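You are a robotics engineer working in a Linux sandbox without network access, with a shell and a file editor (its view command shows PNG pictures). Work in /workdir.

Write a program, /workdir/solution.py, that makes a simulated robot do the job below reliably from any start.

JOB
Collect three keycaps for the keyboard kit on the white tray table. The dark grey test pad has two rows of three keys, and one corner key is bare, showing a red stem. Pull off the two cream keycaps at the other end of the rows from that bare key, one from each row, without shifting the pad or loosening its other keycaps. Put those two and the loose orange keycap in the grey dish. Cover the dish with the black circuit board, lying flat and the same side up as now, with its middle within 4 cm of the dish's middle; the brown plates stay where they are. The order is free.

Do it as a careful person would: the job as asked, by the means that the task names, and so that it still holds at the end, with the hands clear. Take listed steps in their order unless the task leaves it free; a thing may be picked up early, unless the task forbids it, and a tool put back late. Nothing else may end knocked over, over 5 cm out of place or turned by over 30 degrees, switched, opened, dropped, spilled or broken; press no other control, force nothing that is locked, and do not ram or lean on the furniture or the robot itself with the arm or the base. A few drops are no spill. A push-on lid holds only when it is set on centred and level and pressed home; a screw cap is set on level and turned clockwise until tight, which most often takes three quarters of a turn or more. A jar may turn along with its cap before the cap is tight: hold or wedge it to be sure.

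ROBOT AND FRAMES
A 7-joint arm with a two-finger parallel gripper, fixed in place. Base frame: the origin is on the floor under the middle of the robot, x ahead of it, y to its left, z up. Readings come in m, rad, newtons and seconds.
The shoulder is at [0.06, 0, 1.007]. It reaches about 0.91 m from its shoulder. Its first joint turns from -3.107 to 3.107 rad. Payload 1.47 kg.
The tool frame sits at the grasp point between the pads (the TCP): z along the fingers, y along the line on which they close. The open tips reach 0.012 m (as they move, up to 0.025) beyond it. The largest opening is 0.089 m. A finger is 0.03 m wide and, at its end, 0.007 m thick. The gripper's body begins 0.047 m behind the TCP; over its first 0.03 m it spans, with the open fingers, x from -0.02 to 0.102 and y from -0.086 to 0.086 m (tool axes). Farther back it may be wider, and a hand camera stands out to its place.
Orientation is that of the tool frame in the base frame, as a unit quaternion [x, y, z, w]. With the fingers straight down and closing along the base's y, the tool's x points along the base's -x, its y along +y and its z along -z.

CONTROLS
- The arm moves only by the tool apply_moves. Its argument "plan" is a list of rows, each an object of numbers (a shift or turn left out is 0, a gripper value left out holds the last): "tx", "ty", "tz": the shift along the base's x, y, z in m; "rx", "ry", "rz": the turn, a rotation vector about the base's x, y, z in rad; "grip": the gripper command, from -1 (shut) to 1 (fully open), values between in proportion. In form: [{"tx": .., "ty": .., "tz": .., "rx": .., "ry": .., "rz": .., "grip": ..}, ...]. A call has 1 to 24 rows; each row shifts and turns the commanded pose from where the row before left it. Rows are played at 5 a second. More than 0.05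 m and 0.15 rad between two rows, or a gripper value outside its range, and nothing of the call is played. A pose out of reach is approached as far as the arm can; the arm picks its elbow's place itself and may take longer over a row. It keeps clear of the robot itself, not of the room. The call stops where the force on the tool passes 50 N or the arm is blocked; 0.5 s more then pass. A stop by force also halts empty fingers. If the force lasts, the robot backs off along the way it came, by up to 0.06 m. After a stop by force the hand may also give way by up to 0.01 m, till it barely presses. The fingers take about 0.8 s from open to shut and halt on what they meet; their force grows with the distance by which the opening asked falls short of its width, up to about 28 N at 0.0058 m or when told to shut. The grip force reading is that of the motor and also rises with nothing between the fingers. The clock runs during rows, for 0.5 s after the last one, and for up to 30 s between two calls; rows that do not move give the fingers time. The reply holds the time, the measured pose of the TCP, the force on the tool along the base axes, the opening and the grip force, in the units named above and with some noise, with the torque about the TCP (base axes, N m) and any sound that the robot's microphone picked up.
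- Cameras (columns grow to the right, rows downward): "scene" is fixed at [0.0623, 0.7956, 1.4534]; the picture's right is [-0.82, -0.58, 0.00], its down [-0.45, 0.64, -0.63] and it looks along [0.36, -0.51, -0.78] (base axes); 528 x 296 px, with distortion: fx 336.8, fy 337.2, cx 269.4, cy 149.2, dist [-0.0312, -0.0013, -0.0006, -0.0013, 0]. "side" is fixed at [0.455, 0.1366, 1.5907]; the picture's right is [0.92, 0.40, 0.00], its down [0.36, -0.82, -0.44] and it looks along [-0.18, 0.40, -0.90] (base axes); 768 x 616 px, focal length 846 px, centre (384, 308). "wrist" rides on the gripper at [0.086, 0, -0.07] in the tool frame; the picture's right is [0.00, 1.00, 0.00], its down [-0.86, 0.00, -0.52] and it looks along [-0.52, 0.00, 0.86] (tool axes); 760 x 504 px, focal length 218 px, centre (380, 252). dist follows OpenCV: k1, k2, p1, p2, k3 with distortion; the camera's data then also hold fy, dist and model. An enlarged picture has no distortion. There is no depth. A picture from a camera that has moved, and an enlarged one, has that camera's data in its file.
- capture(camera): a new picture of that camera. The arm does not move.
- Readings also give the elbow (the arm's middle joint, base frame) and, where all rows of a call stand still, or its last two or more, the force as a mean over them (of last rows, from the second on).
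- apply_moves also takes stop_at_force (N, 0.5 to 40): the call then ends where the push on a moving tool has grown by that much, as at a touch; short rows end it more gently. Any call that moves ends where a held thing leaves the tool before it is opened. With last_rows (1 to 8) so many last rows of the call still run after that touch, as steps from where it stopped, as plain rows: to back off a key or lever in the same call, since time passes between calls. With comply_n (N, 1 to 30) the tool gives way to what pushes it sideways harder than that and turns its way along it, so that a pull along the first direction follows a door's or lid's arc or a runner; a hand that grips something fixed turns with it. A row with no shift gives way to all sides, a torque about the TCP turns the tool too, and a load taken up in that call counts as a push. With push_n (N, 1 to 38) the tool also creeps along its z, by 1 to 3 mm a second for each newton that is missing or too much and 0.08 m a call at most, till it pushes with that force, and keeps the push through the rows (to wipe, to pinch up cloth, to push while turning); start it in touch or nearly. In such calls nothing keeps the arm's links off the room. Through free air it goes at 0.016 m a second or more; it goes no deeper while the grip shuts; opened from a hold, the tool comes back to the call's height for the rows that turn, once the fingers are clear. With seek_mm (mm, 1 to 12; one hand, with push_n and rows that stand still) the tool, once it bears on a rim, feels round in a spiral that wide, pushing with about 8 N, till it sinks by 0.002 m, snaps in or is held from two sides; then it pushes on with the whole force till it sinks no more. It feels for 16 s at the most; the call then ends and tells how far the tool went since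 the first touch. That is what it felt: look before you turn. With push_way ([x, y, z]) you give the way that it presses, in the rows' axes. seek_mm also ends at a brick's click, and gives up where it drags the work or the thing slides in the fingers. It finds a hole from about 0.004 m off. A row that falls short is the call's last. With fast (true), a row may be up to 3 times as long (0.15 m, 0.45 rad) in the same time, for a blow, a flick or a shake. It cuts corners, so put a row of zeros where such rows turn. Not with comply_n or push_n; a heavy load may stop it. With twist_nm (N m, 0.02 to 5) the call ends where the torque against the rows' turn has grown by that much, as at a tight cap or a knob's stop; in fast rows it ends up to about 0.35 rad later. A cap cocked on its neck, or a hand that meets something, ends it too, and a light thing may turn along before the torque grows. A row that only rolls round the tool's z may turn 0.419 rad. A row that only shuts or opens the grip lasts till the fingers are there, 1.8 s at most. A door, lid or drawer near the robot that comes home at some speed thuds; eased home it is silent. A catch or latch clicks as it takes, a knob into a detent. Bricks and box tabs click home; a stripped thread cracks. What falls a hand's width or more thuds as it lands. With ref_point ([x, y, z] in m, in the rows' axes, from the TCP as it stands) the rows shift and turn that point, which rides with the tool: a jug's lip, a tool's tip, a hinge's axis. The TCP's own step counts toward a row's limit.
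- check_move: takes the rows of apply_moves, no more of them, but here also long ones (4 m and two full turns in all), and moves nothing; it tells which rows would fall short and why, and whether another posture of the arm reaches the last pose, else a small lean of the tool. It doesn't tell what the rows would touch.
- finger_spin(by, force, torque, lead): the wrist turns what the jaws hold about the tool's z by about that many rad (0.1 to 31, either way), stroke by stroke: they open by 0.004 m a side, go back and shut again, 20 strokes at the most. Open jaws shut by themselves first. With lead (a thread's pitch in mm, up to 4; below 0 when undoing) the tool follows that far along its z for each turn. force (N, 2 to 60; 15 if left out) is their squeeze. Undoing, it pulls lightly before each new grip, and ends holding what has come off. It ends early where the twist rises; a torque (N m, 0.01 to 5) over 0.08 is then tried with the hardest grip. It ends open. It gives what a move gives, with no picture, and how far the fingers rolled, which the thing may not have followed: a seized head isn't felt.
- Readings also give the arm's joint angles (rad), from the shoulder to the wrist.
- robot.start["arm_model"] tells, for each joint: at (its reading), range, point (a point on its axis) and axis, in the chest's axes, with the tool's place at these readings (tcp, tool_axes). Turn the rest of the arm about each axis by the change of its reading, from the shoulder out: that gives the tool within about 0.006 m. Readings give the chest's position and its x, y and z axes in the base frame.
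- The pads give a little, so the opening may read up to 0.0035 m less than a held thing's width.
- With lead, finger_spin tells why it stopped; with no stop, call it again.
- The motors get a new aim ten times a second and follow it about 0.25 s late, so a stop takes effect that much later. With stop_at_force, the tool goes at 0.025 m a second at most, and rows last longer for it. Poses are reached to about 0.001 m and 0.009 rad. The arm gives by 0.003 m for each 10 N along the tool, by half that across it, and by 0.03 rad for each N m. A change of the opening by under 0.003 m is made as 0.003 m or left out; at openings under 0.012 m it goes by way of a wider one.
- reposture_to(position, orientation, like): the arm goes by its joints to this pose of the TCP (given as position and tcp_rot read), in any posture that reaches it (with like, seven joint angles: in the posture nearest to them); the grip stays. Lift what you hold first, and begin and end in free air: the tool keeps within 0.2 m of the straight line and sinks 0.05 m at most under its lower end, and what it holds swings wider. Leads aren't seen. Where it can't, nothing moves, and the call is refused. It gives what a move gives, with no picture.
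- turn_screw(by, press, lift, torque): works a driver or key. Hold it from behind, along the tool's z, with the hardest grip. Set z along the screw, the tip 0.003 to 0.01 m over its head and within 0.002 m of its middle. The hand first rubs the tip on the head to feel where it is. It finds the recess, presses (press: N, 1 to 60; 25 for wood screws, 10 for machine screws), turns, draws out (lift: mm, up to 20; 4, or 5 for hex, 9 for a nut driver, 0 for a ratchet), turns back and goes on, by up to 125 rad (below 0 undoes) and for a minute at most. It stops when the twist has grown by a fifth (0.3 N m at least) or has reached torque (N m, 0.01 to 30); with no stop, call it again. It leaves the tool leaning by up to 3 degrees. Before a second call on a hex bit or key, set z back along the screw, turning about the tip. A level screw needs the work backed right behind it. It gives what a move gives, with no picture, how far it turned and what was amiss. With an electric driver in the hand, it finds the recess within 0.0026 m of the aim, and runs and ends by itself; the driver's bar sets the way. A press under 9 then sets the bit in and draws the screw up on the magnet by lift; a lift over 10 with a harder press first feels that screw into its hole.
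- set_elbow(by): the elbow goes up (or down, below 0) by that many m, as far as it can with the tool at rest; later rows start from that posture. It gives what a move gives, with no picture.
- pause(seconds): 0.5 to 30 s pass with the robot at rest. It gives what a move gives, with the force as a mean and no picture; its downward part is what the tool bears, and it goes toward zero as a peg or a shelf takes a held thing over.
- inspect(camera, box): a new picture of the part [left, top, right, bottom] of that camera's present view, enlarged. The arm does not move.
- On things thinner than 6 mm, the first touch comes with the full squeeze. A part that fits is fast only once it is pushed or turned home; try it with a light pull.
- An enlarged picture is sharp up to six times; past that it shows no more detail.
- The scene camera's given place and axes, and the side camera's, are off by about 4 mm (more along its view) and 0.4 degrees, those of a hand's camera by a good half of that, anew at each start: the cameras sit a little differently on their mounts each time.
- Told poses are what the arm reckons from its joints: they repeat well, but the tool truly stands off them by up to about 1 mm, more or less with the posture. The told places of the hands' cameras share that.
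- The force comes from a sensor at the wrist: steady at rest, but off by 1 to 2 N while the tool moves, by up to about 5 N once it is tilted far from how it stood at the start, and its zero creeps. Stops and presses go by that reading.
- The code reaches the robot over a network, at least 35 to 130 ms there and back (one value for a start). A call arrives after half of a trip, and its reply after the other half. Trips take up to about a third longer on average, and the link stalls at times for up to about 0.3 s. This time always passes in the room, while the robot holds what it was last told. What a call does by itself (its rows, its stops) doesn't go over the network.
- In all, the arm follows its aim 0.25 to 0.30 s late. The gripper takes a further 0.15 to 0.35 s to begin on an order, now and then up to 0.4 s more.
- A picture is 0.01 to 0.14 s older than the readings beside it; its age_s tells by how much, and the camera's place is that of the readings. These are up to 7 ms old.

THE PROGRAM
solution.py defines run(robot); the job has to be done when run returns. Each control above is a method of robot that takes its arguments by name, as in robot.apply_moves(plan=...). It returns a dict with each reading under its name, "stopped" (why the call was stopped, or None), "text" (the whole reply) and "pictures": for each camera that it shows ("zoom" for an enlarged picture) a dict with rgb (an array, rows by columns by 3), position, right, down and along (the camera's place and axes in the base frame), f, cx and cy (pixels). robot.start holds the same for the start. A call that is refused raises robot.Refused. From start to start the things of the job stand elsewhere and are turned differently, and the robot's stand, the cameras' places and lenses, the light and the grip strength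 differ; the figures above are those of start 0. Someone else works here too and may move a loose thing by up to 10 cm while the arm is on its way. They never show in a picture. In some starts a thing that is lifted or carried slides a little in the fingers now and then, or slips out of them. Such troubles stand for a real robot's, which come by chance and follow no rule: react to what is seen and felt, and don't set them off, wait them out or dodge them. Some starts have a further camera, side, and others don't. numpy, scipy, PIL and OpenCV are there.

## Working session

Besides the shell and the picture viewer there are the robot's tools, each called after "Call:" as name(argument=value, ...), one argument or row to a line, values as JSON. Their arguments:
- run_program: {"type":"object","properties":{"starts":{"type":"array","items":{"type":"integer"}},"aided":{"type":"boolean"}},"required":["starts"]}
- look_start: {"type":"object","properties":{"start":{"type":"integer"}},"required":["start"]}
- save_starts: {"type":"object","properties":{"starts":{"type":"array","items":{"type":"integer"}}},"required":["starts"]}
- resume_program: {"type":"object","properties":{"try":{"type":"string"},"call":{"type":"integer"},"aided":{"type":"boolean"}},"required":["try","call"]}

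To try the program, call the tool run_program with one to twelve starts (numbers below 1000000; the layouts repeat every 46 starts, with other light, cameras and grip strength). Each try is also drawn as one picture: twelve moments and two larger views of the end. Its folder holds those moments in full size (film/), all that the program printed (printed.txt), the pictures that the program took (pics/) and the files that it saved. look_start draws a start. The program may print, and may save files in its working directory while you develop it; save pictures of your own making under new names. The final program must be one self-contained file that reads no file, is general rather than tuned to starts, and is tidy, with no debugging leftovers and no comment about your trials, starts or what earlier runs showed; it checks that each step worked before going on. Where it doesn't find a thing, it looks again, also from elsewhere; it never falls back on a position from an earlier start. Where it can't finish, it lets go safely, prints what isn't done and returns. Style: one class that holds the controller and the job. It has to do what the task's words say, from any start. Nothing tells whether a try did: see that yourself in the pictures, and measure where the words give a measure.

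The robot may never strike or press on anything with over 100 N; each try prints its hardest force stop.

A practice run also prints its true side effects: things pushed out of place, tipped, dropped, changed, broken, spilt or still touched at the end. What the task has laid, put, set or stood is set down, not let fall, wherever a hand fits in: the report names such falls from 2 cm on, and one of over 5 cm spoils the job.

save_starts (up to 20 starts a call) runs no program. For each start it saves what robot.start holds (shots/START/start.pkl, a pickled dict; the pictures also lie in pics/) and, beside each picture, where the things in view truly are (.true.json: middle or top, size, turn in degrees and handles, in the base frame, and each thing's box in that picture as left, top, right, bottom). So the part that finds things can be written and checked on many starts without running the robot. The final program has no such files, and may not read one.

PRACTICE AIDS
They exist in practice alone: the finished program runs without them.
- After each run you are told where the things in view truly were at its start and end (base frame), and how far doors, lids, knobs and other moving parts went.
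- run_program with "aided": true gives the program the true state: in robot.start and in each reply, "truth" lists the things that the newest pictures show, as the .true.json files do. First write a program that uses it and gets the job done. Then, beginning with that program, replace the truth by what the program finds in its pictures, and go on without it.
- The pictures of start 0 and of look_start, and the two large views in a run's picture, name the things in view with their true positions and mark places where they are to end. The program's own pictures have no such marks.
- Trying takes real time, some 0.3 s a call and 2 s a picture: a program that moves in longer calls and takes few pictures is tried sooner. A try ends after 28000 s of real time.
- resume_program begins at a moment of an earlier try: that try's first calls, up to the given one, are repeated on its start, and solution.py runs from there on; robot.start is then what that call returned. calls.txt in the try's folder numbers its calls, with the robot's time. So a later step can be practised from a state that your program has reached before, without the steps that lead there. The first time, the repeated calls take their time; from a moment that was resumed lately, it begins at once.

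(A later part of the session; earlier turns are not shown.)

```bash
cd /workdir; sed -n 1,520p dev/sol.py
```

```text
"""Collect three keycaps in the grey dish and cover the dish with the circuit board."""
import re
from itertools import chain, compress, islice

import cv2
import numpy as np
from scipy.ndimage import gaussian_filter, gaussian_filter1d
from scipy.optimize import least_squares, minimize
from scipy.spatial.transform import Rotation

UP = np.array([0.0, 0.0, 1.0])
FINGERS_DOWN = Rotation.from_quat([0, 1, 0, 0])
FULL_OPENING = 0.0888
FINGER_WIDTH, FINGER_THICKNESS = 0.030, 0.007
FINGER_FLARE = 0.005  # how much thicker a finger is at the height of the dish's rim

# Shapes in metres, each in its own frame. Heights count from the tray's floor.
TRAY_HALF, TRAY_RIM_WIDTH, TRAY_RIM_HEIGHT = np.array([0.190, 0.245]), 0.012, 0.015
DISH_HALF, DISH_WALL, DISH_HEIGHT, DISH_FLOOR = np.array([0.056, 0.046]), 0.007, 0.018, 0.004
BOARD_WIDTH, BOARD_THICKNESS, BOARD_HEIGHT = 0.076, 0.0016, 0.0076
BOARD_OUTLINE = np.array([
    (93.3, -38), (93.3, -20.3), (89, -20.3), (89, -0.5), (79.8, -0.5), (79.8, 18.3), (51, 18.3),
    (51, 38), (-66, 38), (-66, 18.8), (-51.7, 11.5), (-51.7, -0.3), (-79.5, -0.3),
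    (-79.5, -19.5), (-93.3, -19.5), (-93.3, -38)]) / 1000
# Places where the board can be pinched: how far along it, and how wide it is there.
BOARD_GRIPS = ([(along, BOARD_WIDTH) for along in np.arange(-0.045, 0.036, 0.004)]
               + [(0.069, 0.0563), (0.073, 0.0563), (0.077, 0.0563), (-0.07, 0.0377), (-0.076, 0.0377), (-0.097, 0.0185)])
PLATES_HALF, PLATES_HEIGHT = np.array([0.095, 0.043]), 0.006
PLATES_OUTLINE = np.array([(92.5, -41.5), (92.5, 22.3), (49.5, 22.3), (49.5, 42), (-68.5, 42),
                           (-68.5, 1.8), (-95.5, 1.8), (-95.5, -41.5)]) / 1000
CAP_WIDTH, CAP_TOP_WIDTH, CAP_HEIGHT = 0.018, 0.014, 0.009
CAP_CORNERS = np.array([(x * width, y * width, z) for width, z in (
    (CAP_WIDTH, -CAP_HEIGHT), (CAP_TOP_WIDTH, CAP_HEIGHT)) for x, y in ((1, 1), (-1, 1), (-1, -1), (1, -1))]) / 2
CAP_FACES = np.array([(3, 2, 1, 0), (4, 5, 6, 7), (0, 1, 5, 4), (1, 2, 6, 5), (2, 3, 7, 6), (3, 0, 4, 7)])
CAP_TURNS = Rotation.from_euler("zxz", [(0, tilt, yaw) for tilt in (0, 180) for yaw in range(0, 90, 5)] + [
    (roll, tilt, yaw) for roll in (0, 22, 45, 68) for tilt in (25, 50, 75, 102, 125, 150)
    for yaw in range(0, 360, 12)], degrees=True).as_matrix()

# The pad's frame lies amid the key tops, with x along the rows towards the bare key.
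KEY_PITCH, KEY_HEIGHT, PAD_HEIGHT = 0.01905, 0.0135, 0.0165
SWITCH_WIDTH, SWITCH_HEIGHT, STEM_DEPTH = 0.0156, 0.0055, 0.006
PAD_HALF, PAD_MIDDLE = np.array([0.05, 0.05]), np.array([0.0, 0.0255, 0.0])
END_KEYS = np.array([(-1, -0.5), (-1, 0.5)]) * KEY_PITCH
OTHER_KEYS = np.array([(0, -0.5), (0, 0.5), (1, 0.5)]) * KEY_PITCH
BARE_KEY, KEYS_HALF = np.array([1, -0.5]) * KEY_PITCH, np.array([1.5, 1]) * KEY_PITCH
LOOSE_RISE, LEAN = 0.002, np.radians(28)
LEAD_MIDDLE, LEAD_HALF, LEAD_HEIGHT = np.array([0.005, 0.14, 0.0]), np.array([0.03, 0.06]), 0.052


class KeycapJob:
    """The controller, the vision and the steps of the job."""

    def __init__(self, robot):
        self.robot = robot
        self.reading = robot.start
        wrist = self.as_view(robot.start["pictures"]["wrist"])
        self.mount = (self.rotation.inv().apply(wrist["position"] - self.position),
                      self.rotation.inv().as_matrix() @ self.view_axes(wrist))
        self.lens = {key: wrist[key] for key in ("f", "cx", "cy")}
        self.picture_size = wrist["rgb"].shape[1::-1]
        self.camera_fix = np.zeros(6)
        self.level = None
        self.tray = self.plates = self.board = self.dish = self.dish_home = self.pad = None
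        self.grasp = self.free_force = self.stem_area = None
        self.capped, self.pad_is_whole, self.loose_caps = list(END_KEYS), True, 0
        self.asked = FULL_OPENING
        self.in_dish, self.losses = [], []

    # ------------------------------------------------------------------ geometry

    @staticmethod
    def wrap(angle, period=2 * np.pi):
        return (angle + period / 2) % period - period / 2

    @staticmethod
    def yawed(angle):
        cos, sin = np.cos(angle), np.sin(angle)
        return np.array([[cos, -sin, 0], [sin, cos, 0], [0, 0, 1]])

    @staticmethod
    def yaw_of(axes):
        return np.arctan2(axes[1, 0], axes[0, 0])

    @staticmethod
    def tilt_of(axes):
        return np.arccos(np.clip(axes[2, 2], -1, 1))

    @staticmethod
    def lifted(points, height=0.0):
        """Plane points with a third coordinate."""
        points = np.asarray(points, float)[..., :2]
        return np.concatenate([points, np.full(points.shape[:-1] + (1,), height)], -1)

    @staticmethod
    def rounded_box(half, radius):
        corners = []
        for quarter, sign in enumerate([(1, 1), (-1, 1), (-1, -1), (1, -1)]):
            angle = (quarter + np.linspace(0, 1, 4)) * np.pi / 2
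            corners.append((half - radius) * sign + radius * np.c_[np.cos(angle), np.sin(angle)])
        return np.vstack(corners)

    @staticmethod
    def along_outline(outline, spacing):
        """Evenly spread points of an anticlockwise polygon and their outward normals."""
        points, normals = [], []
        for start, end in zip(outline, np.roll(outline, -1, 0)):
            side, length = end - start, np.linalg.norm(end - start)
            count = max(1, round(length / spacing))
            points.append(start + (np.arange(count)[:, None] + 0.5) / count * side)
            normals.append(np.tile([side[1] / length, -side[0] / length], (count, 1)))
        return np.vstack(points), np.vstack(normals)

    @staticmethod
    def box_distance(points, pose, half):
        """Distance from a rectangle as seen from above, negative inside it."""
        beyond = np.abs((points[..., :2] - pose[0][:2]) @ pose[1][:2, :2]) - half
        return np.linalg.norm(np.maximum(beyond, 0), axis=-1) + np.minimum(beyond.max(-1), 0)

    @staticmethod
    def grid(middle, half, spacing, axes=np.eye(3)):
        steps = np.arange(-round(half / spacing), round(half / spacing) + 1) * spacing
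        return middle + steps[None, :, None] * axes[:, 0] + steps[:, None, None] * axes[:, 1]

    @staticmethod
    def tip_reach(opening):
        """How far the fingertips stand beyond the TCP; they swing on links."""
        return np.sqrt(0.055 ** 2 - (opening / 2 - 0.009) ** 2) - 0.030039

    # -------------------------------------------------------------------- motion

    @property
    def position(self):
        return np.array(self.reading["position"])

    @property
    def rotation(self):
        return Rotation.from_quat(self.reading["tcp_rot"])

    @property
    def opening(self):
        return self.reading["gripper_width"]

    @property
    def heading(self):
        return self.yaw_of((self.rotation * FINGERS_DOWN.inv()).as_matrix())

    @property
    def tips(self):
        return self.position + self.rotation.apply(UP) * self.tip_reach(self.opening)

    @property
    def holding(self):
        return self.opening > self.asked + 0.0008 and self.reading["gripper_force"] > 1.5

    @staticmethod
    def tool(axes):
        """Fingers down on a frame and closing along its y; the camera is on its -x side."""
        return Rotation.from_matrix(axes) * FINGERS_DOWN

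    @staticmethod
    def row(shift=(0, 0, 0), turn=(0, 0, 0)):
        return dict(zip(("tx", "ty", "tz", "rx", "ry", "rz"), map(float, (*shift, *turn))))

    def take(self, reading):
        """Keep a reply, and count the caps that are heard to spring off or back on."""
        self.reading = reading
        for sound in re.findall("pop|snap", str(reading.get("heard"))):
            self.loose_caps += 1 if sound == "pop" else -1

    def play(self, rows, **options):
        """Play any number of rows. Returns why they were stopped, or None."""
        for first in range(0, len(rows), 24):
            self.take(self.robot.apply_moves(plan=rows[first:first + 24], **options))
            if self.reading["stopped"]:
                break
        return self.reading["stopped"]

    def set_opening(self, opening):
        command = float(np.clip(2 * opening / FULL_OPENING - 1, -1, 1))
        self.asked = opening
        self.play([{"grip": command}, self.row()])

    def force(self):
        """The mean force on the resting tool."""
        self.take(self.robot.pause(seconds=0.5))
        return np.array(self.reading["mean force"])

    def overreach(self, position, pointing=-UP, margin=0.008):
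        """How far a place lies beyond what the arm reaches with its fingers pointing so."""
        to_shoulder = self.shoulder() - position + 0.247 * pointing
        along = to_shoulder @ pointing
        return np.hypot(along, np.linalg.norm(to_shoulder - along * pointing) - 0.076) - 0.6488 + margin

    def shoulder(self):
        return np.array(self.robot.start["chest position"]) + [0.06, 0, 0]

    def within_reach(self, position):
        outward = self.lifted(position - self.shoulder())
        return position - outward / np.linalg.norm(outward) * max(self.overreach(position, margin=0.02), 0)

    def wrist_turn(self, position, heading):
        """The turn to a heading that keeps the last joint in its range, and what it costs."""
        before, after = (np.arctan2(*(place - self.shoulder())[1::-1])
                         for place in (self.position, position))
        joint = self.reading["joint angles"][6] + self.wrap(after - before)
        turns = self.wrap(heading - self.heading) + 2 * np.pi * np.arange(-1, 2)
        costs = np.abs(turns) + 60 * np.maximum(np.abs(joint - turns) - 2.85, 0)
        return turns[np.argmin(costs)], costs.min()

    def easiest(self, position, axes, count=2):
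        """Of a frame's equivalent turns about its z, the one the wrist takes most easily."""
        choices = [axes @ self.yawed(2 * np.pi * k / count) for k in range(count)]
        return min(choices, key=lambda choice: self.wrist_turn(position, self.yaw_of(choice))[1])

    def move(self, position, rotation=None, step=0.04, tolerance=0.003, guarded=False):
        """Go straight to a pose. Returns whether it was reached with no touch and nothing lost."""
        rotation = self.rotation if rotation is None else rotation
        heading = self.yaw_of((rotation * FINGERS_DOWN.inv()).as_matrix())
        held, free = self.holding, np.array(self.reading["ft_force"])
        for attempt in range(4):
            shift, change = position - self.position, rotation * self.rotation.inv()
            slack = tolerance if attempt < 2 else max(tolerance, 0.0015)
            if np.linalg.norm(shift) < slack and change.magnitude() < max(4 * slack, 0.01):
                return True
            turn = (self.wrist_turn(position, heading)[0] if change.magnitude() > 0.05
                    else self.wrap(heading - self.heading))
            lean = (Rotation.from_rotvec(-turn * UP) * change).as_rotvec()
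            count = int(max(np.linalg.norm(shift) / step,
                            (abs(turn) + np.linalg.norm(lean)) / 0.14)) + 1
            path = [Rotation.from_rotvec(turn * part * UP) * Rotation.from_rotvec(lean * part)
                    for part in np.linspace(0, 1, count + 1)]
            stop = self.play([self.row(shift / count, (after * before.inv()).as_rotvec())
                              for before, after in zip(path, path[1:])] + [self.row()],
                             **({"stop_at_force": 4.0} if guarded else {}))
            if self.met_something(stop) or (held and not self.holding):
                return False
            if (free - self.reading["ft_force"]) @ shift > 5 * np.linalg.norm(shift):
                return False
        return (np.linalg.norm(position - self.position) < 0.004
                and (rotation * self.rotation.inv()).magnitude() < 0.04)

    @staticmethod
    def met_something(stop):
        return bool(stop) and "left the tool" not in stop

    def pivot(self, point, turn, shift, count):
        """Turn the tool about a point and shift it, in several rows."""
        arm, step, rows = point - self.position, Rotation.from_rotvec(turn / count), []
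        for _ in range(count):
            rows.append(self.row(arm - step.apply(arm) + shift / count, turn / count))
            arm = step.apply(arm)
        self.play(rows)

    def travel(self, position, rotation, opening=0.06):
        """Go to a pose with an empty hand: up first, then set the fingers, and over everything."""
        height = max(self.level + 0.085, position[2])
        if self.position[2] < self.level + 0.08:
            self.move(self.within_reach(self.lifted(self.position, self.level + 0.085)))
        if opening != self.asked:
            self.set_opening(opening)
        arrived = self.move(self.within_reach(self.lifted(position, height)), rotation)
        return self.move(position, rotation) if position[2] < height else arrived

    def feel(self, direction, distance, step, force=3.0):
        """Advance until something is touched. Returns whether it was."""
        goal = self.position @ direction + distance
        for attempt in range(4):
            left = goal - self.position @ direction
            if left < step:
                break
            count = int(np.ceil(left / step))
            stop = self.play([self.row(direction * left / count)] * count, stop_at_force=force)
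            if self.met_something(stop):
                return True
            if not stop:
                break
        return False

    def touch_down(self, surface, normal=UP, doubt=0.004):
        """Lower the tips onto a surface. Returns how far above it they met something."""
        if not self.feel(-normal, (self.tips - surface) @ normal - doubt, 0.002):
            self.feel(-normal, 2 * doubt + 0.001, 0.0006)
        return (self.tips - surface) @ normal

    def feel_height(self, spot, axes, doubt=0.006):
        """Touch a surface with shut fingers. Returns how much higher it lies than thought."""
        normal, error = axes[:, 2], 0.0
        if self.travel(spot + (0.03 + self.tip_reach(0)) * normal, self.tool(self.easiest(spot, axes)), 0):
            error = self.touch_down(spot, normal, doubt) + 0.0002
            self.move(self.position + 0.03 * normal)
        return error if abs(error) < doubt else 0.0

    # ------------------------------------------------------------------ pictures

    @staticmethod
    def as_view(picture):
        view = {key: np.array(value) if isinstance(value, (list, tuple)) else value
                for key, value in picture.items()}
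        view["clear"] = np.ones(view["rgb"].shape[:2], np.uint8)
        return view

    @staticmethod
    def view_axes(view):
        return np.array([view["right"], view["down"], view["along"]]).T

    def corrected(self, view, fix):
        """A view with its camera shifted and turned, in the camera's own axes."""
        axes = self.view_axes(view)
        right, down, along = (axes @ Rotation.from_rotvec(fix[3:]).as_matrix()).T
        return dict(view, position=view["position"] + axes @ fix[:3],
                    right=right, down=down, along=along)

    def project(self, view, points):
        local = (points - view["position"]) @ self.view_axes(view)
        x, y = np.moveaxis(local[..., :2] / np.maximum(local[..., 2:], 0.005), -1, 0)
        if view.get("dist") is not None:
            k1, k2, p1, p2, k3 = view["dist"]
            square = np.minimum(x * x + y * y, 2.0)
            gain = 1 + k1 * square + k2 * square ** 2 + k3 * square ** 3
            x, y = (x * gain + 2 * p1 * x * y + p2 * (square + 2 * x * x),
                    y * gain + 2 * p2 * x * y + p1 * (square + 2 * y * y))
        return np.stack([view["f"] * x + view["cx"], view.get("fy", view["f"]) * y + view["cy"]], -1)

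    def onto_plane(self, view, pixels, pose):
        """Where the rays through pixels of an undistorted view meet a frame's xy plane."""
        rays = self.lifted((pixels - [view["cx"], view["cy"]]) / view["f"], 1.0)
        rays, eye = rays @ self.view_axes(view).T @ pose[1], (view["position"] - pose[0]) @ pose[1]
        return eye[..., :2] - rays[..., :2] * eye[..., 2:] / rays[..., 2:]

    def sample(self, view, points):
        """The colours at a table of points, and which of the points the view shows."""
        image = view["rgb"].astype(np.float32)
        pixels = (self.project(view, points) - 0.5).astype(np.float32)
        stride = np.median(np.linalg.norm(np.diff(pixels, axis=1), axis=-1))
        if stride > 1.3:
            image = cv2.GaussianBlur(image, (0, 0), 0.4 * min(stride, 4))
        return (cv2.remap(image, pixels, None, cv2.INTER_LINEAR, borderMode=cv2.BORDER_REPLICATE),
                cv2.remap(view["clear"], pixels, None, cv2.INTER_NEAREST) > 0)

    def hide(self, view, points):
        """Mark the part of a view behind a convex body as not seen."""
        pixels = np.clip(self.project(view, points), -20000, 20000).astype(np.int32)
        cv2.fillConvexPoly(view["clear"], cv2.convexHull(pixels), 0)

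    def look(self, point=None, radius=None):
        """A wrist picture, enlarged around a point if one is given, with the hand masked."""
        picture = None
        if point is not None:
            right, down, along = (self.rotation.as_matrix() @ self.mount[1]).T
            camera = dict(self.lens, right=right, down=down, along=along,
                          position=self.position + self.rotation.apply(self.mount[0]))
            box = self.zoom_box(camera, point, radius, self.picture_size)
            if box:
                picture = self.robot.inspect(camera="wrist", box=box)["pictures"]["zoom"]
        picture = picture or self.robot.capture(camera="wrist")["pictures"]["wrist"]
        view = self.corrected(self.as_view(picture), self.camera_fix)
        inner, tip = self.opening / 2 - 0.004, self.tip_reach(self.opening) + 0.004
        for side in (1, -1):
            finger = [(x, side * y, z) for x in (-0.019, 0.019) for y, z in (
                (inner, tip), (inner + 0.016, tip), (inner, -0.047), (inner + 0.045, -0.03))]
            self.hide(view, self.position + self.rotation.apply(finger))
        body = [(x, y, z) for x, z in ((0.038, -0.047), (-0.02, -0.08)) for y in (-0.3, 0.3)]
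        self.hide(view, self.position + self.rotation.apply(body))
        return view

    def zoom_box(self, camera, point, radius, size):
        pixels = self.project(camera, point + self.lifted(self.rounded_box(np.full(2, radius), radius)))
        low, high = np.clip(pixels.min(0), 0, size), np.clip(pixels.max(0), 0, size)
        return [int(value) for value in (*low, *high)] if (high - low).min() > 30 else None

    def fixed_views(self, point, radius):
        """Enlarged pictures of a place from whichever fixed cameras the room has."""
        for name, picture in self.robot.start["pictures"].items():
            if name != "wrist":
                camera = self.as_view(picture)
                box = self.zoom_box(camera, point, radius, camera["rgb"].shape[1::-1])
                if box:
                    yield self.as_view(self.robot.inspect(camera=name, box=box)["pictures"]["zoom"])

    def view_of_pad(self, height, radius):
        axes = self.easiest(*self.pad)
        self.travel(self.within_reach(self.pad[0] + 0.035 * axes[:, 0] + height * UP), self.tool(axes))
        return self.look(self.pad[0], radius)

    def views_around(self, point, height, radius, ahead):
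        """Pictures of a place from above and from each of four sides, the easiest first."""
        def stand(axes):
            return point + ahead * axes[:, 0] + height * UP

        for axes in sorted((self.yawed(self.heading + quarter * np.pi / 2) for quarter in range(4)), key=lambda axes: (
                self.wrist_turn(point, self.yaw_of(axes))[1] + 60 * max(self.overreach(stand(axes), margin=0.02), 0))):
            self.travel(self.within_reach(stand(axes)), self.tool(axes))
            yield self.look(point, radius)

    def surveys(self):
        """Wide pictures of the tray, each from another place."""
        middle, axes = self.tray
        near = np.sign((self.shoulder() - middle) @ axes[:, 1]) * axes[:, 1]
        axes = self.easiest(middle, axes)
        for across, nearer, height, turn in ((0.02, 0.12, 0.24, 0), (0.12, 0.08, 0.2, 0),
                                             (-0.02, 0.1, 0.24, np.pi), (0, -0.05, 0.18, np.pi / 2)):
            place = self.lifted(middle + across * axes[:, 0] + nearer * near, self.level + height)
            self.travel(self.within_reach(place), self.tool(axes @ self.yawed(turn)))
            view = self.look()
            if self.spot_tray(view, middle, 0.04):
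                self.fit_tray(view)
            yield view

    # ------------------------------------------------------------------ outlines

    def match_outline(self, view, outline, middle, half, spacing, yaws, channel, sign, least_seen=0.75):
        """Search a level square for an outline. Returns its score and pose.

        The sign is 1 for a shape darker than its ground, -1 for a lighter one, and 0 for a thin
        rim that may look either way.
        """
        points, normals = self.along_outline(outline, spacing / 2)
        radius = int(np.linalg.norm(outline, axis=1).max() / spacing) + 2
        places = self.grid(middle, half + radius * spacing, spacing)
        image, seen = self.sample(view, places)
        shade = gaussian_filter(np.log(image[..., channel] + 10), 0.7 if sign else 0.3)
        slope = (cv2.Sobel(shade, -1, 1, 0) + 1j * cv2.Sobel(shade, -1, 0, 1)) / 8
        seen = cv2.erode(seen.astype(np.float32), np.ones((5, 5), np.uint8))
        if sign:
            slope = sign * seen * slope / np.hypot(np.abs(slope), 0.1)
        else:
            sharp = slope * seen - gaussian_filter(slope * seen, 1.5)
            slope = seen * gaussian_filter(sharp ** 2, 0.8) / (gaussian_filter(np.abs(sharp) ** 2, 0.8) + 0.0002)
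        fields = [slope.real.astype(np.float32), slope.imag.astype(np.float32), seen]
        best = (-1.0, None)
        for yaw in yaws:
            axes = self.yawed(yaw)
            columns, rows = (np.round(points @ axes[:2, :2].T / spacing).astype(int) + radius).T
            facing = (normals @ [1, 1j] * np.exp(1j * yaw)) ** (1 if sign else 2)
            sums = []
            for field, weights in zip(fields, (facing.real, facing.imag, 1.0)):
                kernel = np.zeros((2 * radius + 1,) * 2, np.float32)
                np.add.at(kernel, (rows, columns), weights / len(points))
                sums.append(cv2.matchTemplate(field, kernel, cv2.TM_CCORR))
            scores = (sums[0] + sums[1]) / np.maximum(sums[2], least_seen)
            row, column = np.unravel_index(np.argmax(scores), scores.shape)
            if scores[row, column] > best[0]:
                best = (float(scores[row, column]), (places[row + radius, column + radius], axes))
        return best

    def find_edges(self, view, pose, points, normals, reach, channel, sign, thickness):
        """The sharpest step across an outline near each of its points, as pixels."""
        middle, axes = pose
        pixel = np.linalg.norm(middle - view["position"]) / view["f"]
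        offsets = np.linspace(-reach, reach, 41)
        facing = ((((view["position"] - middle) @ axes)[:2] - points) * normals).sum(1) > 0
        points = np.c_[points, -thickness * facing]
        across = self.lifted(normals)
        image, seen = self.sample(
            view, middle + (points[:, None] + offsets[:, None] * across[:, None]) @ axes.T)
        shade = sign * image[..., channel]
        blur = max(1.0, 0.7 * pixel / (offsets[1] - offsets[0]))
        slope = gaussian_filter1d(shade, blur, axis=1, order=1)
        relative = slope / (gaussian_filter1d(image[..., channel], blur, axis=1) + 10) ** 1.3
        peak = np.argmax((relative * np.exp(-0.5 * (offsets / reach) ** 2))[:, 3:-3], 1) + 3
        index, around = np.arange(len(points)), peak[:, None] + np.arange(-3, 4)
        weights = np.maximum(slope[index[:, None], around], 1e-6) ** 2
        found = points + across * ((weights * offsets[around]).sum(1) / weights.sum(1))[:, None]
        outer, inner = (image[index, np.clip(peak + k, 0, 40), channel] + 10 for k in (8, -8))
        good = seen.all(1) & ((outer / inner) ** sign > 1.2)
        pixels = self.project(view, middle + found[good] @ axes.T)
        return pixels, points[good], normals[good], seen.all(1).sum()

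    def fit_outline(self, views, outline, pose, channel, sign, thickness, freedom):
        """Fit a pose to the edges in views, given how freely it may shift and turn.

        Returns the share of the visible outline that agrees, and the pose.
        """
        points, normals = self.along_outline(outline, 0.003)
        pixel = np.linalg.norm(pose[0] - views[0]["position"]) / views[0]["f"]
        for reach in np.maximum([0.008, 0.004, 0.002, 0.002], 2.5 * pixel):
            edges = [self.find_edges(view, pose, points, normals, reach, channel, sign, thickness)
                     for view in views]
            if sum(len(edge[0]) for edge in edges) < 20:
                return 0.0, pose

            def moved(change):
                return pose[0] + change[:3], Rotation.from_rotvec(change[3:]).as_matrix() @ pose[1]

            def misfit(change):
                middle, axes = moved(change)
                gaps = []
                for view, (pixels, model, across, _) in zip(views, edges):
                    planes = (middle + model[:, 2:] * axes[:, 2], axes)
                    gaps.append(((self.onto_plane(view, pixels, planes) - model[:, :2]) * across).sum(1))
                return np.r_[np.concatenate(gaps) / (0.15 * reach), change / freedom]

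            fit = least_squares(misfit, np.zeros(6), loss="cauchy", x_scale=[0.001] * 3 + [0.01] * 3)
            pose = moved(fit.x)
        return (np.abs(fit.fun[:-6]) < 2.5).sum() / sum(edge[3] for edge in edges), pose

    # ------------------------------------------------------ tray, board and dish

    def spot_board(self, view, middle, half, spacing, heights, yaws=np.radians(np.arange(0, 360, 4))):
        """The board's rough pose in a view, searched at several heights, and its score."""
        return max((self.match_outline(view, BOARD_OUTLINE, self.lifted(middle, height), half, spacing,
                                       yaws, 0, 1, 0.5 if self.dish else 0.75)
                    for height in heights), key=lambda match: match[0])

    def fit_board(self, views, pose, may_tilt=False):
        tilt = 1.0 if may_tilt else 1e-5
        return self.fit_outline(views, BOARD_OUTLINE, pose, 0, 1, BOARD_THICKNESS,
                                np.array([1, 1, 0.05, tilt, tilt, 1]))

    def board_sightings(self):
        """Places that may hold the board: first by the start pictures, then all round."""
        heights = self.position[2] - np.array([0.31, 0.25, 0.19])
        matches = [self.spot_board(self.as_view(picture), self.shoulder(), 0.8, 0.005, heights)
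                   for picture in self.robot.start["pictures"].values()]
        for score, pose in sorted(matches, key=lambda match: -match[0]):
            if score > 0.65:
                yield pose[0]
        start = np.arctan2(*(self.position - self.shoulder())[1::-1])
        for turn in (0, 0.6, 1.2, 0.3, -0.6, -1.2):
            yield self.lifted(self.shoulder() + 0.45 * self.yawed(start + turn)[:, 0], heights[1])
```

```bash
cd /workdir; sed -n 520,1030p dev/sol.py
```

```text
            yield self.lifted(self.shoulder() + 0.45 * self.yawed(start + turn)[:, 0], heights[1])

    def find_tray(self):
        """Find the board, and from it the tray and the height of its floor."""
        height = self.position[2]
        for place in self.board_sightings():
            self.move(self.within_reach(self.lifted(place, height)))
            view = self.look()
            score, pose = self.spot_board(view, place, 0.25, 0.004, place[2] + np.arange(-0.06, 0.07, 0.02))
            if score < 0.7:
                continue
            close = self.look(pose[0], 0.13)
            for _ in range(2):
                agreement, pose = self.fit_board([close], pose)
            if agreement < 0.7:
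                continue
            self.board = self.plates = pose
            self.level = pose[0][2] - BOARD_HEIGHT
            if self.spot_tray(view, pose[0], 0.2):
                return True
        return False

    def spot_tray(self, view, middle, half):
        outline = self.rounded_box(TRAY_HALF, 0.012)
        score, pose = self.match_outline(view, outline, self.lifted(middle, self.level + TRAY_RIM_HEIGHT),
                                         half, 0.004, np.radians(np.arange(0, 180, 2)), 2, -1, 0.6)
        if score > 0.45:
            self.tray = pose
        return score > 0.45

    def fit_tray(self, view):
        """Set the tray's rim right where a view shows it."""
        agreement, pose = self.fit_outline([view], self.rounded_box(TRAY_HALF, 0.012), self.tray, 2, -1, 0.0,
                                           np.array([0.003, 0.003, 1e-6, 1e-5, 1e-5, 0.002]))
        if agreement > 0.5:
            self.tray = pose

    def masked(self, view, *bodies):
        """A copy of a view in which the pad and any further convex bodies count as not seen."""
        view = dict(view, clear=view["clear"].copy())
        if self.pad:
            middle, axes = self.pad_case()
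            corners = self.rounded_box(PAD_HALF + 0.003, 0.004)
            bodies += (middle + np.vstack([self.lifted(corners, z) for z in (0, -PAD_HEIGHT)]) @ axes.T,)
        for body in bodies:
            self.hide(view, body)
        return view

    def board_body(self, pose):
        return pose[0] + self.lifted(BOARD_OUTLINE * [1.03, 1.08]) @ pose[1].T

    def beside_dish(self, view):
        """A view without the dish, whose shade is as dark as the board."""
        if self.dish is None:
            return view
        rim = self.dish_rim(self.dish)
        return self.masked(view, np.vstack([rim + 0.002 * UP, rim - DISH_HEIGHT * UP]))

    def spot_dish(self, view, middle, half, least_seen=0.75, yaws=np.radians(np.arange(0, 180, 3))):
        """The score and the pose of the dish's rim near a place in a view."""
        return self.match_outline(
            self.masked(view, self.board_body(self.board)), self.rounded_box(DISH_HALF, 0.01),
            self.lifted(middle, self.level + DISH_HEIGHT), half, 0.0015, yaws, 1, 0, least_seen)

    def dish_rim(self, pose):
        return pose[0] + self.lifted(self.along_outline(self.rounded_box(DISH_HALF, 0.01), 0.005)[0]) @ pose[1].T

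    def dish_fits(self, pose):
        """Whether the dish could stand at a pose."""
        return self.clearance(self.dish_rim(pose), self.level, dish=False).min() > -0.008

    def track_dish(self, views, reach=0.13):
        """Follow the dish into the first of some views that shows it.

        Returns how far it lies from where it was last seen, or None if none does.
        """
        middle, axes = self.dish
        for view in views:
            score, pose = self.spot_dish(view, middle, 0.009, 0.45, self.yaw_of(axes) + np.radians(np.arange(-6, 7, 2)))
            if score < 0.85 and reach:
                other_score, other = self.spot_dish(view, middle, reach, 0.6)
                if other_score > max(score + 0.05, 0.7) and self.dish_fits(other):
                    score, pose = other_score, other
            if score > 0.62:
                turn = self.wrap(self.yaw_of(pose[1]) - self.yaw_of(axes), np.pi)
                self.dish = pose[0], axes @ self.yawed(turn)
                return np.linalg.norm(pose[0] - middle) + 0.05 * abs(turn)
        return None

    def views_of_dish(self):
        """Pictures that need no move, as when something is held."""
        yield self.look()
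        yield from self.fixed_views(self.dish[0], 0.2)

    def dish_sightings(self):
        """Places that may hold the dish: the last one, then those that wide pictures suggest."""
        if self.dish:
            yield self.dish
        for view in self.surveys():
            score, pose = self.spot_dish(view, self.tray[0], 0.2)
            if score > 0.6 and self.dish_fits(pose):
                yield pose

    def find_dish(self, added=0):
        """Find the dish with a free hand and see what it holds. Returns whether it was found."""
        for self.dish in self.dish_sightings():
            for _ in range(3):
                views = self.views_around(self.dish[0], 0.09, 0.085, 0.055)
                view = next(views)
                drift = self.track_dish([view])
                if drift is None:
                    break
                if drift < 0.015:
                    self.dish_home = self.dish[0] if self.dish_home is None else self.dish_home
                    self.count_caps(chain([view], views), len(self.in_dish) + added)
                    return True
        return False

    def count_caps(self, views, expected):
        """Note the caps in the dish; while fewer show than expected, look from another side."""
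        (middle, axes), caps = self.dish, []
        for view in views:
            caps = max(caps, self.spot_caps(view, middle, 0.06, self.lies_in_dish), key=len)
            if len(caps) >= expected:
                break
        self.in_dish = [((centre - middle) @ axes, axes.T @ turn) for _, centre, turn in caps]

    def lies_in_dish(self, place):
        return self.box_distance(place, self.dish, DISH_HALF) < -0.008

    def caps_in_dish(self):
        middle, axes = self.dish
        return [(middle + axes @ centre, axes @ turn) for centre, turn in self.in_dish]

    def plan_nudge(self, points, margin):
        """The shortest push that takes the dish clear of some points: its length and its axes (y)."""
        middle, frame = self.dish
        room = min(self.clearance(self.dish_rim(self.dish), self.level, dish=False).min(), 0.002) - 0.001
        for distance in np.arange(0.006, 0.036, 0.002):
            for axes in (frame @ self.yawed(quarter * np.pi / 2) for quarter in range(4)):
                pose = middle + distance * axes[:, 1], frame
                if (self.box_distance(points, pose, DISH_HALF).min() > margin + 0.002
                        and self.overreach(pose[0] + 0.04 * axes[:, 1] + 0.035 * UP, margin=0.003) < 0
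                        and self.clearance(self.dish_rim(pose), self.level, dish=False).min() > room
                        and np.linalg.norm(pose[0] - self.dish_home) < max(
                            0.035, np.linalg.norm(middle - self.dish_home) + 0.02)):
                    return distance, axes
        return None

    def make_room(self, points, margin):
        """Ease the dish aside from within if it stands where the fingers have to go.

        Returns whether it did so.
        """
        plan = self.box_distance(points, self.dish, DISH_HALF).min() < margin and self.plan_nudge(points, margin)
        if not plan:
            return False
        distance, axes = plan
        wall = np.abs(axes[:, 1] @ self.dish[1][:, :2]) @ DISH_HALF
        caps = [cap[0] for cap in self.caps_in_dish()]
        start = max((self.dish[0] + (wall - 0.016) * axes[:, 1] + offset * axes[:, 0] - 0.006 * UP
                     for offset in (0, -0.006, 0.006, -0.012, 0.012)), key=lambda place: min(
            self.clearance(place + self.finger_prints(0) @ axes.T, self.level + DISH_FLOOR, caps).min(), 0.001))
        start = start + self.tip_reach(0) * UP
        if (self.travel(start + 0.015 * UP, self.tool(self.easiest(start, axes)), 0)
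                and not self.feel(-UP, self.position[2] - start[2], 0.0015, 2.0)):
            self.feel(axes[:, 1], distance + 0.016 - FINGER_THICKNESS - 0.002, 0.003)
            self.move(self.position - 0.004 * axes[:, 1], tolerance=0.002)
        self.move(self.position + 0.03 * UP, step=0.01)
        self.find_dish()
        return True

    # ------------------------------------------------------------------- the pad

    @staticmethod
    def redness(image):
        red, green, blue = np.moveaxis(np.log(image + 6), -1, 0)
        return red - np.maximum(green, blue) - 0.8 * np.abs(green - blue)

    def spot_pad(self, view):
        """The pad's rough pose in a wide view, from a red stem beside light caps on a dark case."""
        spacing = 0.001
        places = self.grid(self.lifted(self.tray[0], self.level + PAD_HEIGHT + KEY_HEIGHT), 0.28, spacing)
        image, seen = self.sample(view, places)
        seen &= self.box_distance(places, self.tray, TRAY_HALF) < 0.02
        red = cv2.GaussianBlur(self.redness(image), (0, 0), 1.2) * seen
        shade = np.log(cv2.blur(image.mean(2), (7, 7)) + 10)
        case = np.array([(x, y) for x in np.arange(-0.03, 0.031, 0.01) for y in (0.028, 0.058)]
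                        + [(x, y) for x in (-0.036, 0.036) for y in np.arange(-0.01, 0.03, 0.01)])
        turns = np.array([self.yawed(yaw) for yaw in np.radians(np.arange(0, 360, 3))])
        layout = np.einsum("aij,nj->ani", turns[:, :2, :2], np.vstack([OTHER_KEYS, case]) - BARE_KEY)
        best = (1.0, None)
        for row, column in np.argwhere((red == cv2.dilate(red, np.ones((9, 9)))) & (red > 0.25)):
            for nudge in self.grid(np.zeros(3), 0.002, 0.002).reshape(-1, 3):
                index = np.round((layout + nudge[:2]) / spacing).astype(int) + (column, row)
                index = np.clip(index, 0, len(shade) - 1)
                caps, dark = np.split(shade[index[..., 1], index[..., 0]], [len(OTHER_KEYS)], 1)
                scores = ((caps.min(1) + caps.mean(1)) / 2 - np.percentile(dark, 90, axis=1)
                          + min(red[row, column], 0.5))
                if scores.max() > best[0]:
                    axes = turns[np.argmax(scores)]
                    best = (scores.max(), (places[row, column] + nudge - axes @ self.lifted(BARE_KEY), axes))
        return best[1]

    def find_legends(self, view):
        """The pixels of the digits that a view shows on the pad, and their keys."""
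        spacing = 0.00015
        places = self.grid(self.pad[0], 0.042, spacing, self.pad[1])
        image, seen = self.sample(view, places)
        shade = cv2.GaussianBlur(image.mean(2), (0, 0), 1.0)
        paper = cv2.morphologyEx(shade, cv2.MORPH_CLOSE, cv2.getStructuringElement(cv2.MORPH_ELLIPSE, (17, 17)))
        ink = 1 - shade / (paper + 1)
        count, labels, stats, _ = cv2.connectedComponentsWithStats((ink > 0.22).astype(np.uint8))
        light, digits = np.percentile(paper, 90), []
        for label in range(1, count):
            width, height = stats[label, 2:4] * spacing
            if 0.0025 < width < 0.008 and 0.0045 < height < 0.009 and stats[label, 4] * spacing ** 2 > 4e-6:
                blot = cv2.dilate((labels == label).astype(np.uint8), np.ones((5, 5), np.uint8)) > 0
                ground = paper[blot]
                if ground.min() > 0.6 * ground.max() and ground.mean() > 0.45 * light and seen[blot].all():
                    digits.append(np.average(places[blot], 0, np.maximum(ink[blot] - 0.08, 0)))
        keys = np.vstack([END_KEYS, OTHER_KEYS])
        offsets = ((np.reshape(digits, (-1, 3)) - self.pad[0]) @ self.pad[1])[:, None, :2] - keys
        pairs = max((np.argwhere(np.linalg.norm(offsets - shift, axis=2) < 0.003)
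                     for shift in offsets.reshape(-1, 2) if np.linalg.norm(shift) < KEY_PITCH / 2),
                    key=len, default=np.zeros((0, 2), int))
        if not self.pad_is_whole:
            pairs = pairs[pairs[:, 1] >= len(END_KEYS)]
        return self.project(view, np.reshape(digits, (-1, 3))[pairs[:, 0]]), keys[pairs[:, 1]]

    def fit_pad(self, sightings):
        """Fit the pad's pose together with the wrist camera's true place on its mount.

        Returns the usual misfit of the digits, the pose and the change to the camera.
        """
        def moved(change):
            return self.pad[0] + change[6:9], Rotation.from_rotvec(change[9:]).as_matrix() @ self.pad[1]

        def misfit(change):
            gaps = [self.onto_plane(self.corrected(view, change[:6]), pixels, moved(change)) - keys
                    for view, pixels, keys in sightings]
            return np.r_[np.vstack(gaps).ravel() / 0.0002,
                         (self.camera_fix + change[:6]) / ([0.002] * 3 + [0.004] * 3)]

        fit = least_squares(misfit, np.zeros(12), x_scale=0.001)
        fit = least_squares(misfit, fit.x, x_scale=0.001, loss="cauchy", f_scale=1.5)
        return 0.0002 * np.median(np.abs(fit.fun[:-6])), moved(fit.x), fit.x[:6]

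    def measure_pad(self):
        """Look at the keys from three sides; this also calibrates the wrist camera."""
        self.pad = self.spot_pad(self.view_of_pad(0.12, 0.1)) or self.pad
        middle, yaw = self.pad[0], self.yaw_of(self.pad[1])
        side = min((1, -1), key=lambda side: self.wrist_turn(middle, yaw)[1]
                   + 9 * self.crosses_stop(middle, yaw, side * np.pi))
        sightings = []
        for turn, height in ((0, 0.12), (0, 0.06), (np.pi / 2, 0.06), (np.pi, 0.06)):
            self.travel(self.within_reach(middle + height * UP), self.tool(self.yawed(yaw + side * turn)))
            view = self.look(middle, 0.05)
            pixels, keys = self.find_legends(view)
            if len(keys) >= 3:
                sightings.append((view, pixels, keys))
        if len(sightings) < 3:
            return False
        misfit, pose, change = self.fit_pad(sightings)
        if misfit > 0.0004:
            return False
        self.camera_fix = self.camera_fix + change
        # No picture tells how high the camera sits on the hand, but a touch of the case does.
        error = self.feel_height(pose[0] + pose[1] @ (-0.012, 0.034, -KEY_HEIGHT), pose[1], 0.014)
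        self.pad = pose[0] + error * UP, pose[1]
        self.camera_fix[:3] -= error * self.mount[1][2]
        return True

    def crosses_stop(self, position, heading, turn):
        """Whether the last joint would meet its stop in a turn that starts at a heading."""
        joint = self.wrap(np.arctan2(*(position - self.shoulder())[1::-1]) - heading - np.pi)
        return abs(joint - turn) > np.pi

    def track_pad(self, view, least):
        """Follow a small shift of the pad in a close view. Returns whether it is still there."""
        pixels, keys = self.find_legends(view)
        if len(keys) < least:
            return False
        shifts = self.onto_plane(view, pixels, self.pad) - keys
        shift = np.median(shifts, axis=0)
        if np.linalg.norm(shift) > 0.005 or np.median(np.linalg.norm(shifts - shift, axis=1)) > 0.0008:
            return False
        self.pad = self.pad[0] + self.pad[1] @ self.lifted(shift), self.pad[1]
        return True

    def find_pad(self):
        """Find and measure the pad. Returns a close view of its keys, or None."""
        known = self.pad
        if known:
            view = self.view_of_pad(0.08, 0.05)
            if self.track_pad(view, 3):
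                return view
        for wide in self.surveys():
            self.pad = self.spot_pad(wide)
            if self.pad and self.measure_pad():
                view = self.view_of_pad(0.08, 0.05)
                self.stem_area = self.red_area(view, self.pad_point(BARE_KEY, -STEM_DEPTH))
                if self.stem_area > 5e-6:
                    return view
        self.pad = known
        return None

    def red_area(self, view, place):
        image, _ = self.sample(view, self.grid(place, 0.007, 0.0005, self.pad[1]))
        return (self.redness(image) > 0.35).sum() * 0.0005 ** 2

    def shows_stem(self, view, place):
        return (self.box_distance(place, self.pad, KEYS_HALF) < 0.003
                and self.red_area(view, place) > 0.3 * self.stem_area)

    def capped_ends(self, view):
        return [key for key in END_KEYS if not self.shows_stem(view, self.pad_point(key, -STEM_DEPTH))]

    def pad_point(self, key, height=0.0):
        return self.pad[0] + self.pad[1] @ self.lifted(key, height)

    def lower_to_keys(self, key, offset, axes, opening):
        """Bring the open fingertips to just short of a place by a key, correcting by the digits.

        Returns that place, or None if the way was not free.
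        """
        def short_of(distance):
            return self.pad_point(key) + offset + (distance + self.tip_reach(opening)) * axes[:, 2]

        axes = min((axes, axes @ self.yawed(np.pi)), key=lambda choice: (
            self.wrist_turn(self.pad[0], self.yaw_of(choice))[1] + 5 * (choice[:, 0] @ self.pad[1][:, 0] > 0)))
        depth = -offset @ axes[:, 2]
        self.set_opening(opening)
        if (self.move(short_of(depth + 0.02), self.tool(axes), 0.02, 0.0015)
                and self.track_pad(self.look(self.pad[0], 0.045), 1)
                and self.move(short_of(depth + 0.005), self.tool(axes), 0.008, 0.0007, guarded=True)):
            self.free_force = self.force()
            return self.pad_point(key) + offset
        return None

    def back_off(self):
        self.move(self.position - 0.025 * self.rotation.apply(UP), step=0.008)

    def loosen_caps(self):
        """Spring the end caps from their stems and leave them resting there.

        The pad is lighter than a straight pull. A squeeze across both rows puts no load on it, and
        the fingers then lever the caps past their catch while their heels hold the case down.
        """
        along, across, normal = self.pad[1].T
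        offset = -0.008 * along - KEY_HEIGHT * normal
        if self.make_room(self.pad_point(END_KEYS.mean(0)) + offset + self.finger_prints(0.043) @ self.pad[1].T, 0.003):
            return
        spot = self.lower_to_keys(END_KEYS.mean(0), offset, self.pad[1], 0.043)
        if spot is not None and self.touch_down(spot, normal, 0.003) < 0.003:
            self.pad_is_whole = False
            self.set_opening(0.027)
            heel = self.tips - FINGER_WIDTH / 2 * along
            self.play([self.row(-0.0013 * normal)] * 3)
            self.pivot(heel, -np.radians(3.5) * across, np.zeros(3), 3)
            self.set_opening(0.043)
        self.back_off()

    def leaning_axes(self, key, lean):
        """The pad's axes, tipped away from the other row."""
        return Rotation.from_rotvec(-np.sign(key[1]) * lean * self.pad[1][:, 0]).as_matrix() @ self.pad[1]

    def choose_key(self, failed):
        """The end key that a leaning hand gets at best."""
        def cost(key):
            top, axes = self.pad_point(key), self.leaning_axes(key, LEAN)
            finger = top + np.array([(x, 0.022 * np.sign(key[1]), 0) for x in (0.008, -0.022)]) @ self.pad[1].T
            return (1000 * max(self.overreach(top + 0.05 * axes[:, 2], -axes[:, 2]), 0)
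                    + 300 * max(0.004 - self.box_distance(finger, self.dish, DISH_HALF).min(), 0)
                    + sum(0.8 for old in failed if (old == key).all()) + 0.5 * (key[1] < 0))

        return min(self.capped, key=cost)

    def pinch_cap(self, key, crowded):
        """Pinch a cap that rests on its stem. Returns whether it is held.

        Beside the other cap the hand has to lean, so that one finger gets past the top edge while
        the other, standing on the case, gets below the skirt.
        """
        along, _, normal = self.pad[1].T
        lean, opening = LEAN * crowded, 0.023
        axes = self.leaning_axes(key, lean)
        offset = LOOSE_RISE * normal - 0.008 * along
        if crowded:
            middle = (CAP_WIDTH - CAP_TOP_WIDTH) / 4 * np.cos(lean) + CAP_HEIGHT / 2 * np.sin(lean)
            depth = (KEY_HEIGHT + LOOSE_RISE - (middle + opening / 2 + FINGER_THICKNESS) * np.sin(lean)) / np.cos(lean)
            offset += np.sign(key[1]) * (middle - 0.0004) * axes[:, 1] - depth * axes[:, 2]
        else:
            offset -= 0.007 * normal
        spot = self.lower_to_keys(key, offset, axes, opening)
        if spot is None:
            return False
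        if crowded:
            if not -0.004 < self.touch_down(spot, axes[:, 2]) < 0.003:
                return False
            self.play([self.row(-0.0008 * axes[:, 2])])
        elif self.feel(-normal, (self.tips - spot) @ normal, 0.001):
            return False
        self.set_opening(0.011)
        return 0.0135 < self.opening < 0.0205

    def draw_cap_off(self):
        """Lift the pinched cap along its stem. Returns whether it hangs free of the pad."""
        normal, start = self.pad[1][:, 2], self.position
        for rise in (0.003, 0.003):
            self.play([self.row(rise / 2 * normal)] * 2)
            if not self.holding:
                return False
            if (self.force() - self.free_force) @ normal < -1.8:
                self.move(start, step=0.002, tolerance=0.001)
                self.loose_caps = min(self.loose_caps, 1)
                return False
        return True

    def pull_cap(self, key, crowded):
        """Take a loosened cap. Returns whether it hangs in the upright hand, clear of the keys."""
        if not (self.pinch_cap(key, crowded) and self.draw_cap_off()):
            if self.holding:
                self.set_opening(0.023)
            self.back_off()
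            return False
        self.move(self.position + (self.carry_height() - self.tips[2]) * UP - 0.012 * self.pad[1][:, 0], step=0.005)
        if self.holding:
            self.move(self.lifted(self.tips, self.carry_height() + self.tip_reach(self.opening)),
                      self.tool(self.yawed(self.heading)), step=0.02)
        return self.holding

    def carry_height(self):
        """A height for the fingertips that lets a held cap just clear the keys."""
        if self.pad is None:
            return self.level + PAD_HEIGHT + KEY_HEIGHT + 0.011
        corners = self.pad[0] + self.lifted(self.rounded_box(KEYS_HALF, 0)) @ self.pad[1].T
        return corners[:, 2].max() + 0.011

    # ---------------------------------------------------------------- loose caps

    @staticmethod
    def orangeness(image):
        red, green, blue = np.moveaxis(np.log(image + 8), -1, 0)
        return np.minimum(red - blue, 3.5 * (red - green)) - 2 * np.maximum(red - green - 0.85, 0)

    def pad_case(self):
        return self.pad[0] + self.pad[1] @ (PAD_MIDDLE - KEY_HEIGHT * UP), self.pad[1]

    def pad_height(self, points, depth):
        """The height over some places of the plane that lies so far under the key tops."""
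        middle, axes = self.pad
        return middle[2] - ((points - middle)[..., :2] @ axes[:2, 2] + depth) / axes[2, 2]

    def floor_at(self, points):
        """The height of whatever a small thing at each of some places lies on."""
        return np.select([self.box_distance(points, self.dish, DISH_HALF) < 0,
                          self.box_distance(points, self.pad, KEYS_HALF) < 0,
                          self.box_distance(points, self.pad_case(), PAD_HALF) < 0,
                          self.box_distance(points, self.plates, PLATES_HALF) < -0.004],
                         [self.level + DISH_FLOOR, self.pad_height(points, CAP_HEIGHT),
                          self.pad_height(points, KEY_HEIGHT), self.level + BOARD_HEIGHT], self.level)

    def obstacles(self, points, dish=True):
        """For each thing on the tray, the distance of some points from it and its height."""
        things = [(-self.box_distance(points, self.tray, TRAY_HALF - TRAY_RIM_WIDTH), TRAY_RIM_HEIGHT),
                  (self.box_distance(points, self.plates, PLATES_HALF), PLATES_HEIGHT)]
        if dish and self.dish:
            wall = np.maximum(self.box_distance(points, self.dish, DISH_HALF + 0.001),
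                              -self.box_distance(points, self.dish, DISH_HALF - DISH_WALL))
            things.append((wall, DISH_HEIGHT))
        if self.pad:
            case = np.clip(self.pad_height(points.reshape(-1, 3).mean(0), KEY_HEIGHT) - self.level, 0.012, 0.03)
            things.append((self.box_distance(points, self.pad_case(), PAD_HALF), case))
            for keys, width, height in (([*OTHER_KEYS, *self.capped], CAP_WIDTH, KEY_HEIGHT),
                                        ([BARE_KEY, *END_KEYS], SWITCH_WIDTH, SWITCH_HEIGHT)):
                things += [(self.box_distance(points, (self.pad_point(key), self.pad[1]), width / 2), case + height)
                           for key in keys]
        return things

    def clearance(self, points, floor, caps=(), dish=True):
        """The distance of points from some caps and from everything that stands higher than a floor."""
        return np.min([np.full(points.shape[:-1], 1.0)]
                      + [np.linalg.norm(points[..., :2] - cap[:2], axis=-1) - 0.012 for cap in caps]
                      + [distance for distance, height in self.obstacles(points, dish)
                         if self.level + height > floor + 0.002], 0)

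    def ground(self, points, dish):
        """The height of the highest thing under some points; the dish counts as full of caps."""
        things = self.obstacles(points, dish)
        things.append((self.box_distance(points, self.dish, DISH_HALF), dish * (DISH_FLOOR + CAP_HEIGHT)))
        return self.level + max((height for distance, height in things if distance.min() < 0.002), default=0)

    def finger_prints(self, opening):
        """Points along the edges of both fingertips, in the frame that tool() takes."""
        return np.array([(x, side * y, 0) for x in np.linspace(-0.5, 0.5, 7) * FINGER_WIDTH for side in (1, -1)
                         for y in (opening / 2, opening / 2 + FINGER_THICKNESS)])

    def spot_orange(self, view):
        """The orange cap's rough place in a wide view, or None."""
        places = self.grid(self.lifted(self.tray[0], self.level + 0.006), 0.25, 0.001)
        image, seen = self.sample(view, places)
        colour = cv2.blur(self.orangeness(image), (7, 7))
        ring = cv2.getStructuringElement(cv2.MORPH_ELLIPSE, (47, 47)).astype(np.float32)
        ring[7:-7, 7:-7] = 0
        scores = cv2.erode(colour, np.ones((5, 5))) - cv2.filter2D(colour, -1, ring / ring.sum())
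        scores *= seen & (self.box_distance(places, self.tray, TRAY_HALF) < -0.008)
        return places[np.unravel_index(np.argmax(scores), scores.shape)] if scores.max() > 0.55 else None

    def cap_clues(self, view, places):
        """Two maps of a view: its edges, as sharpness and twice their angle, and its dark print."""
```

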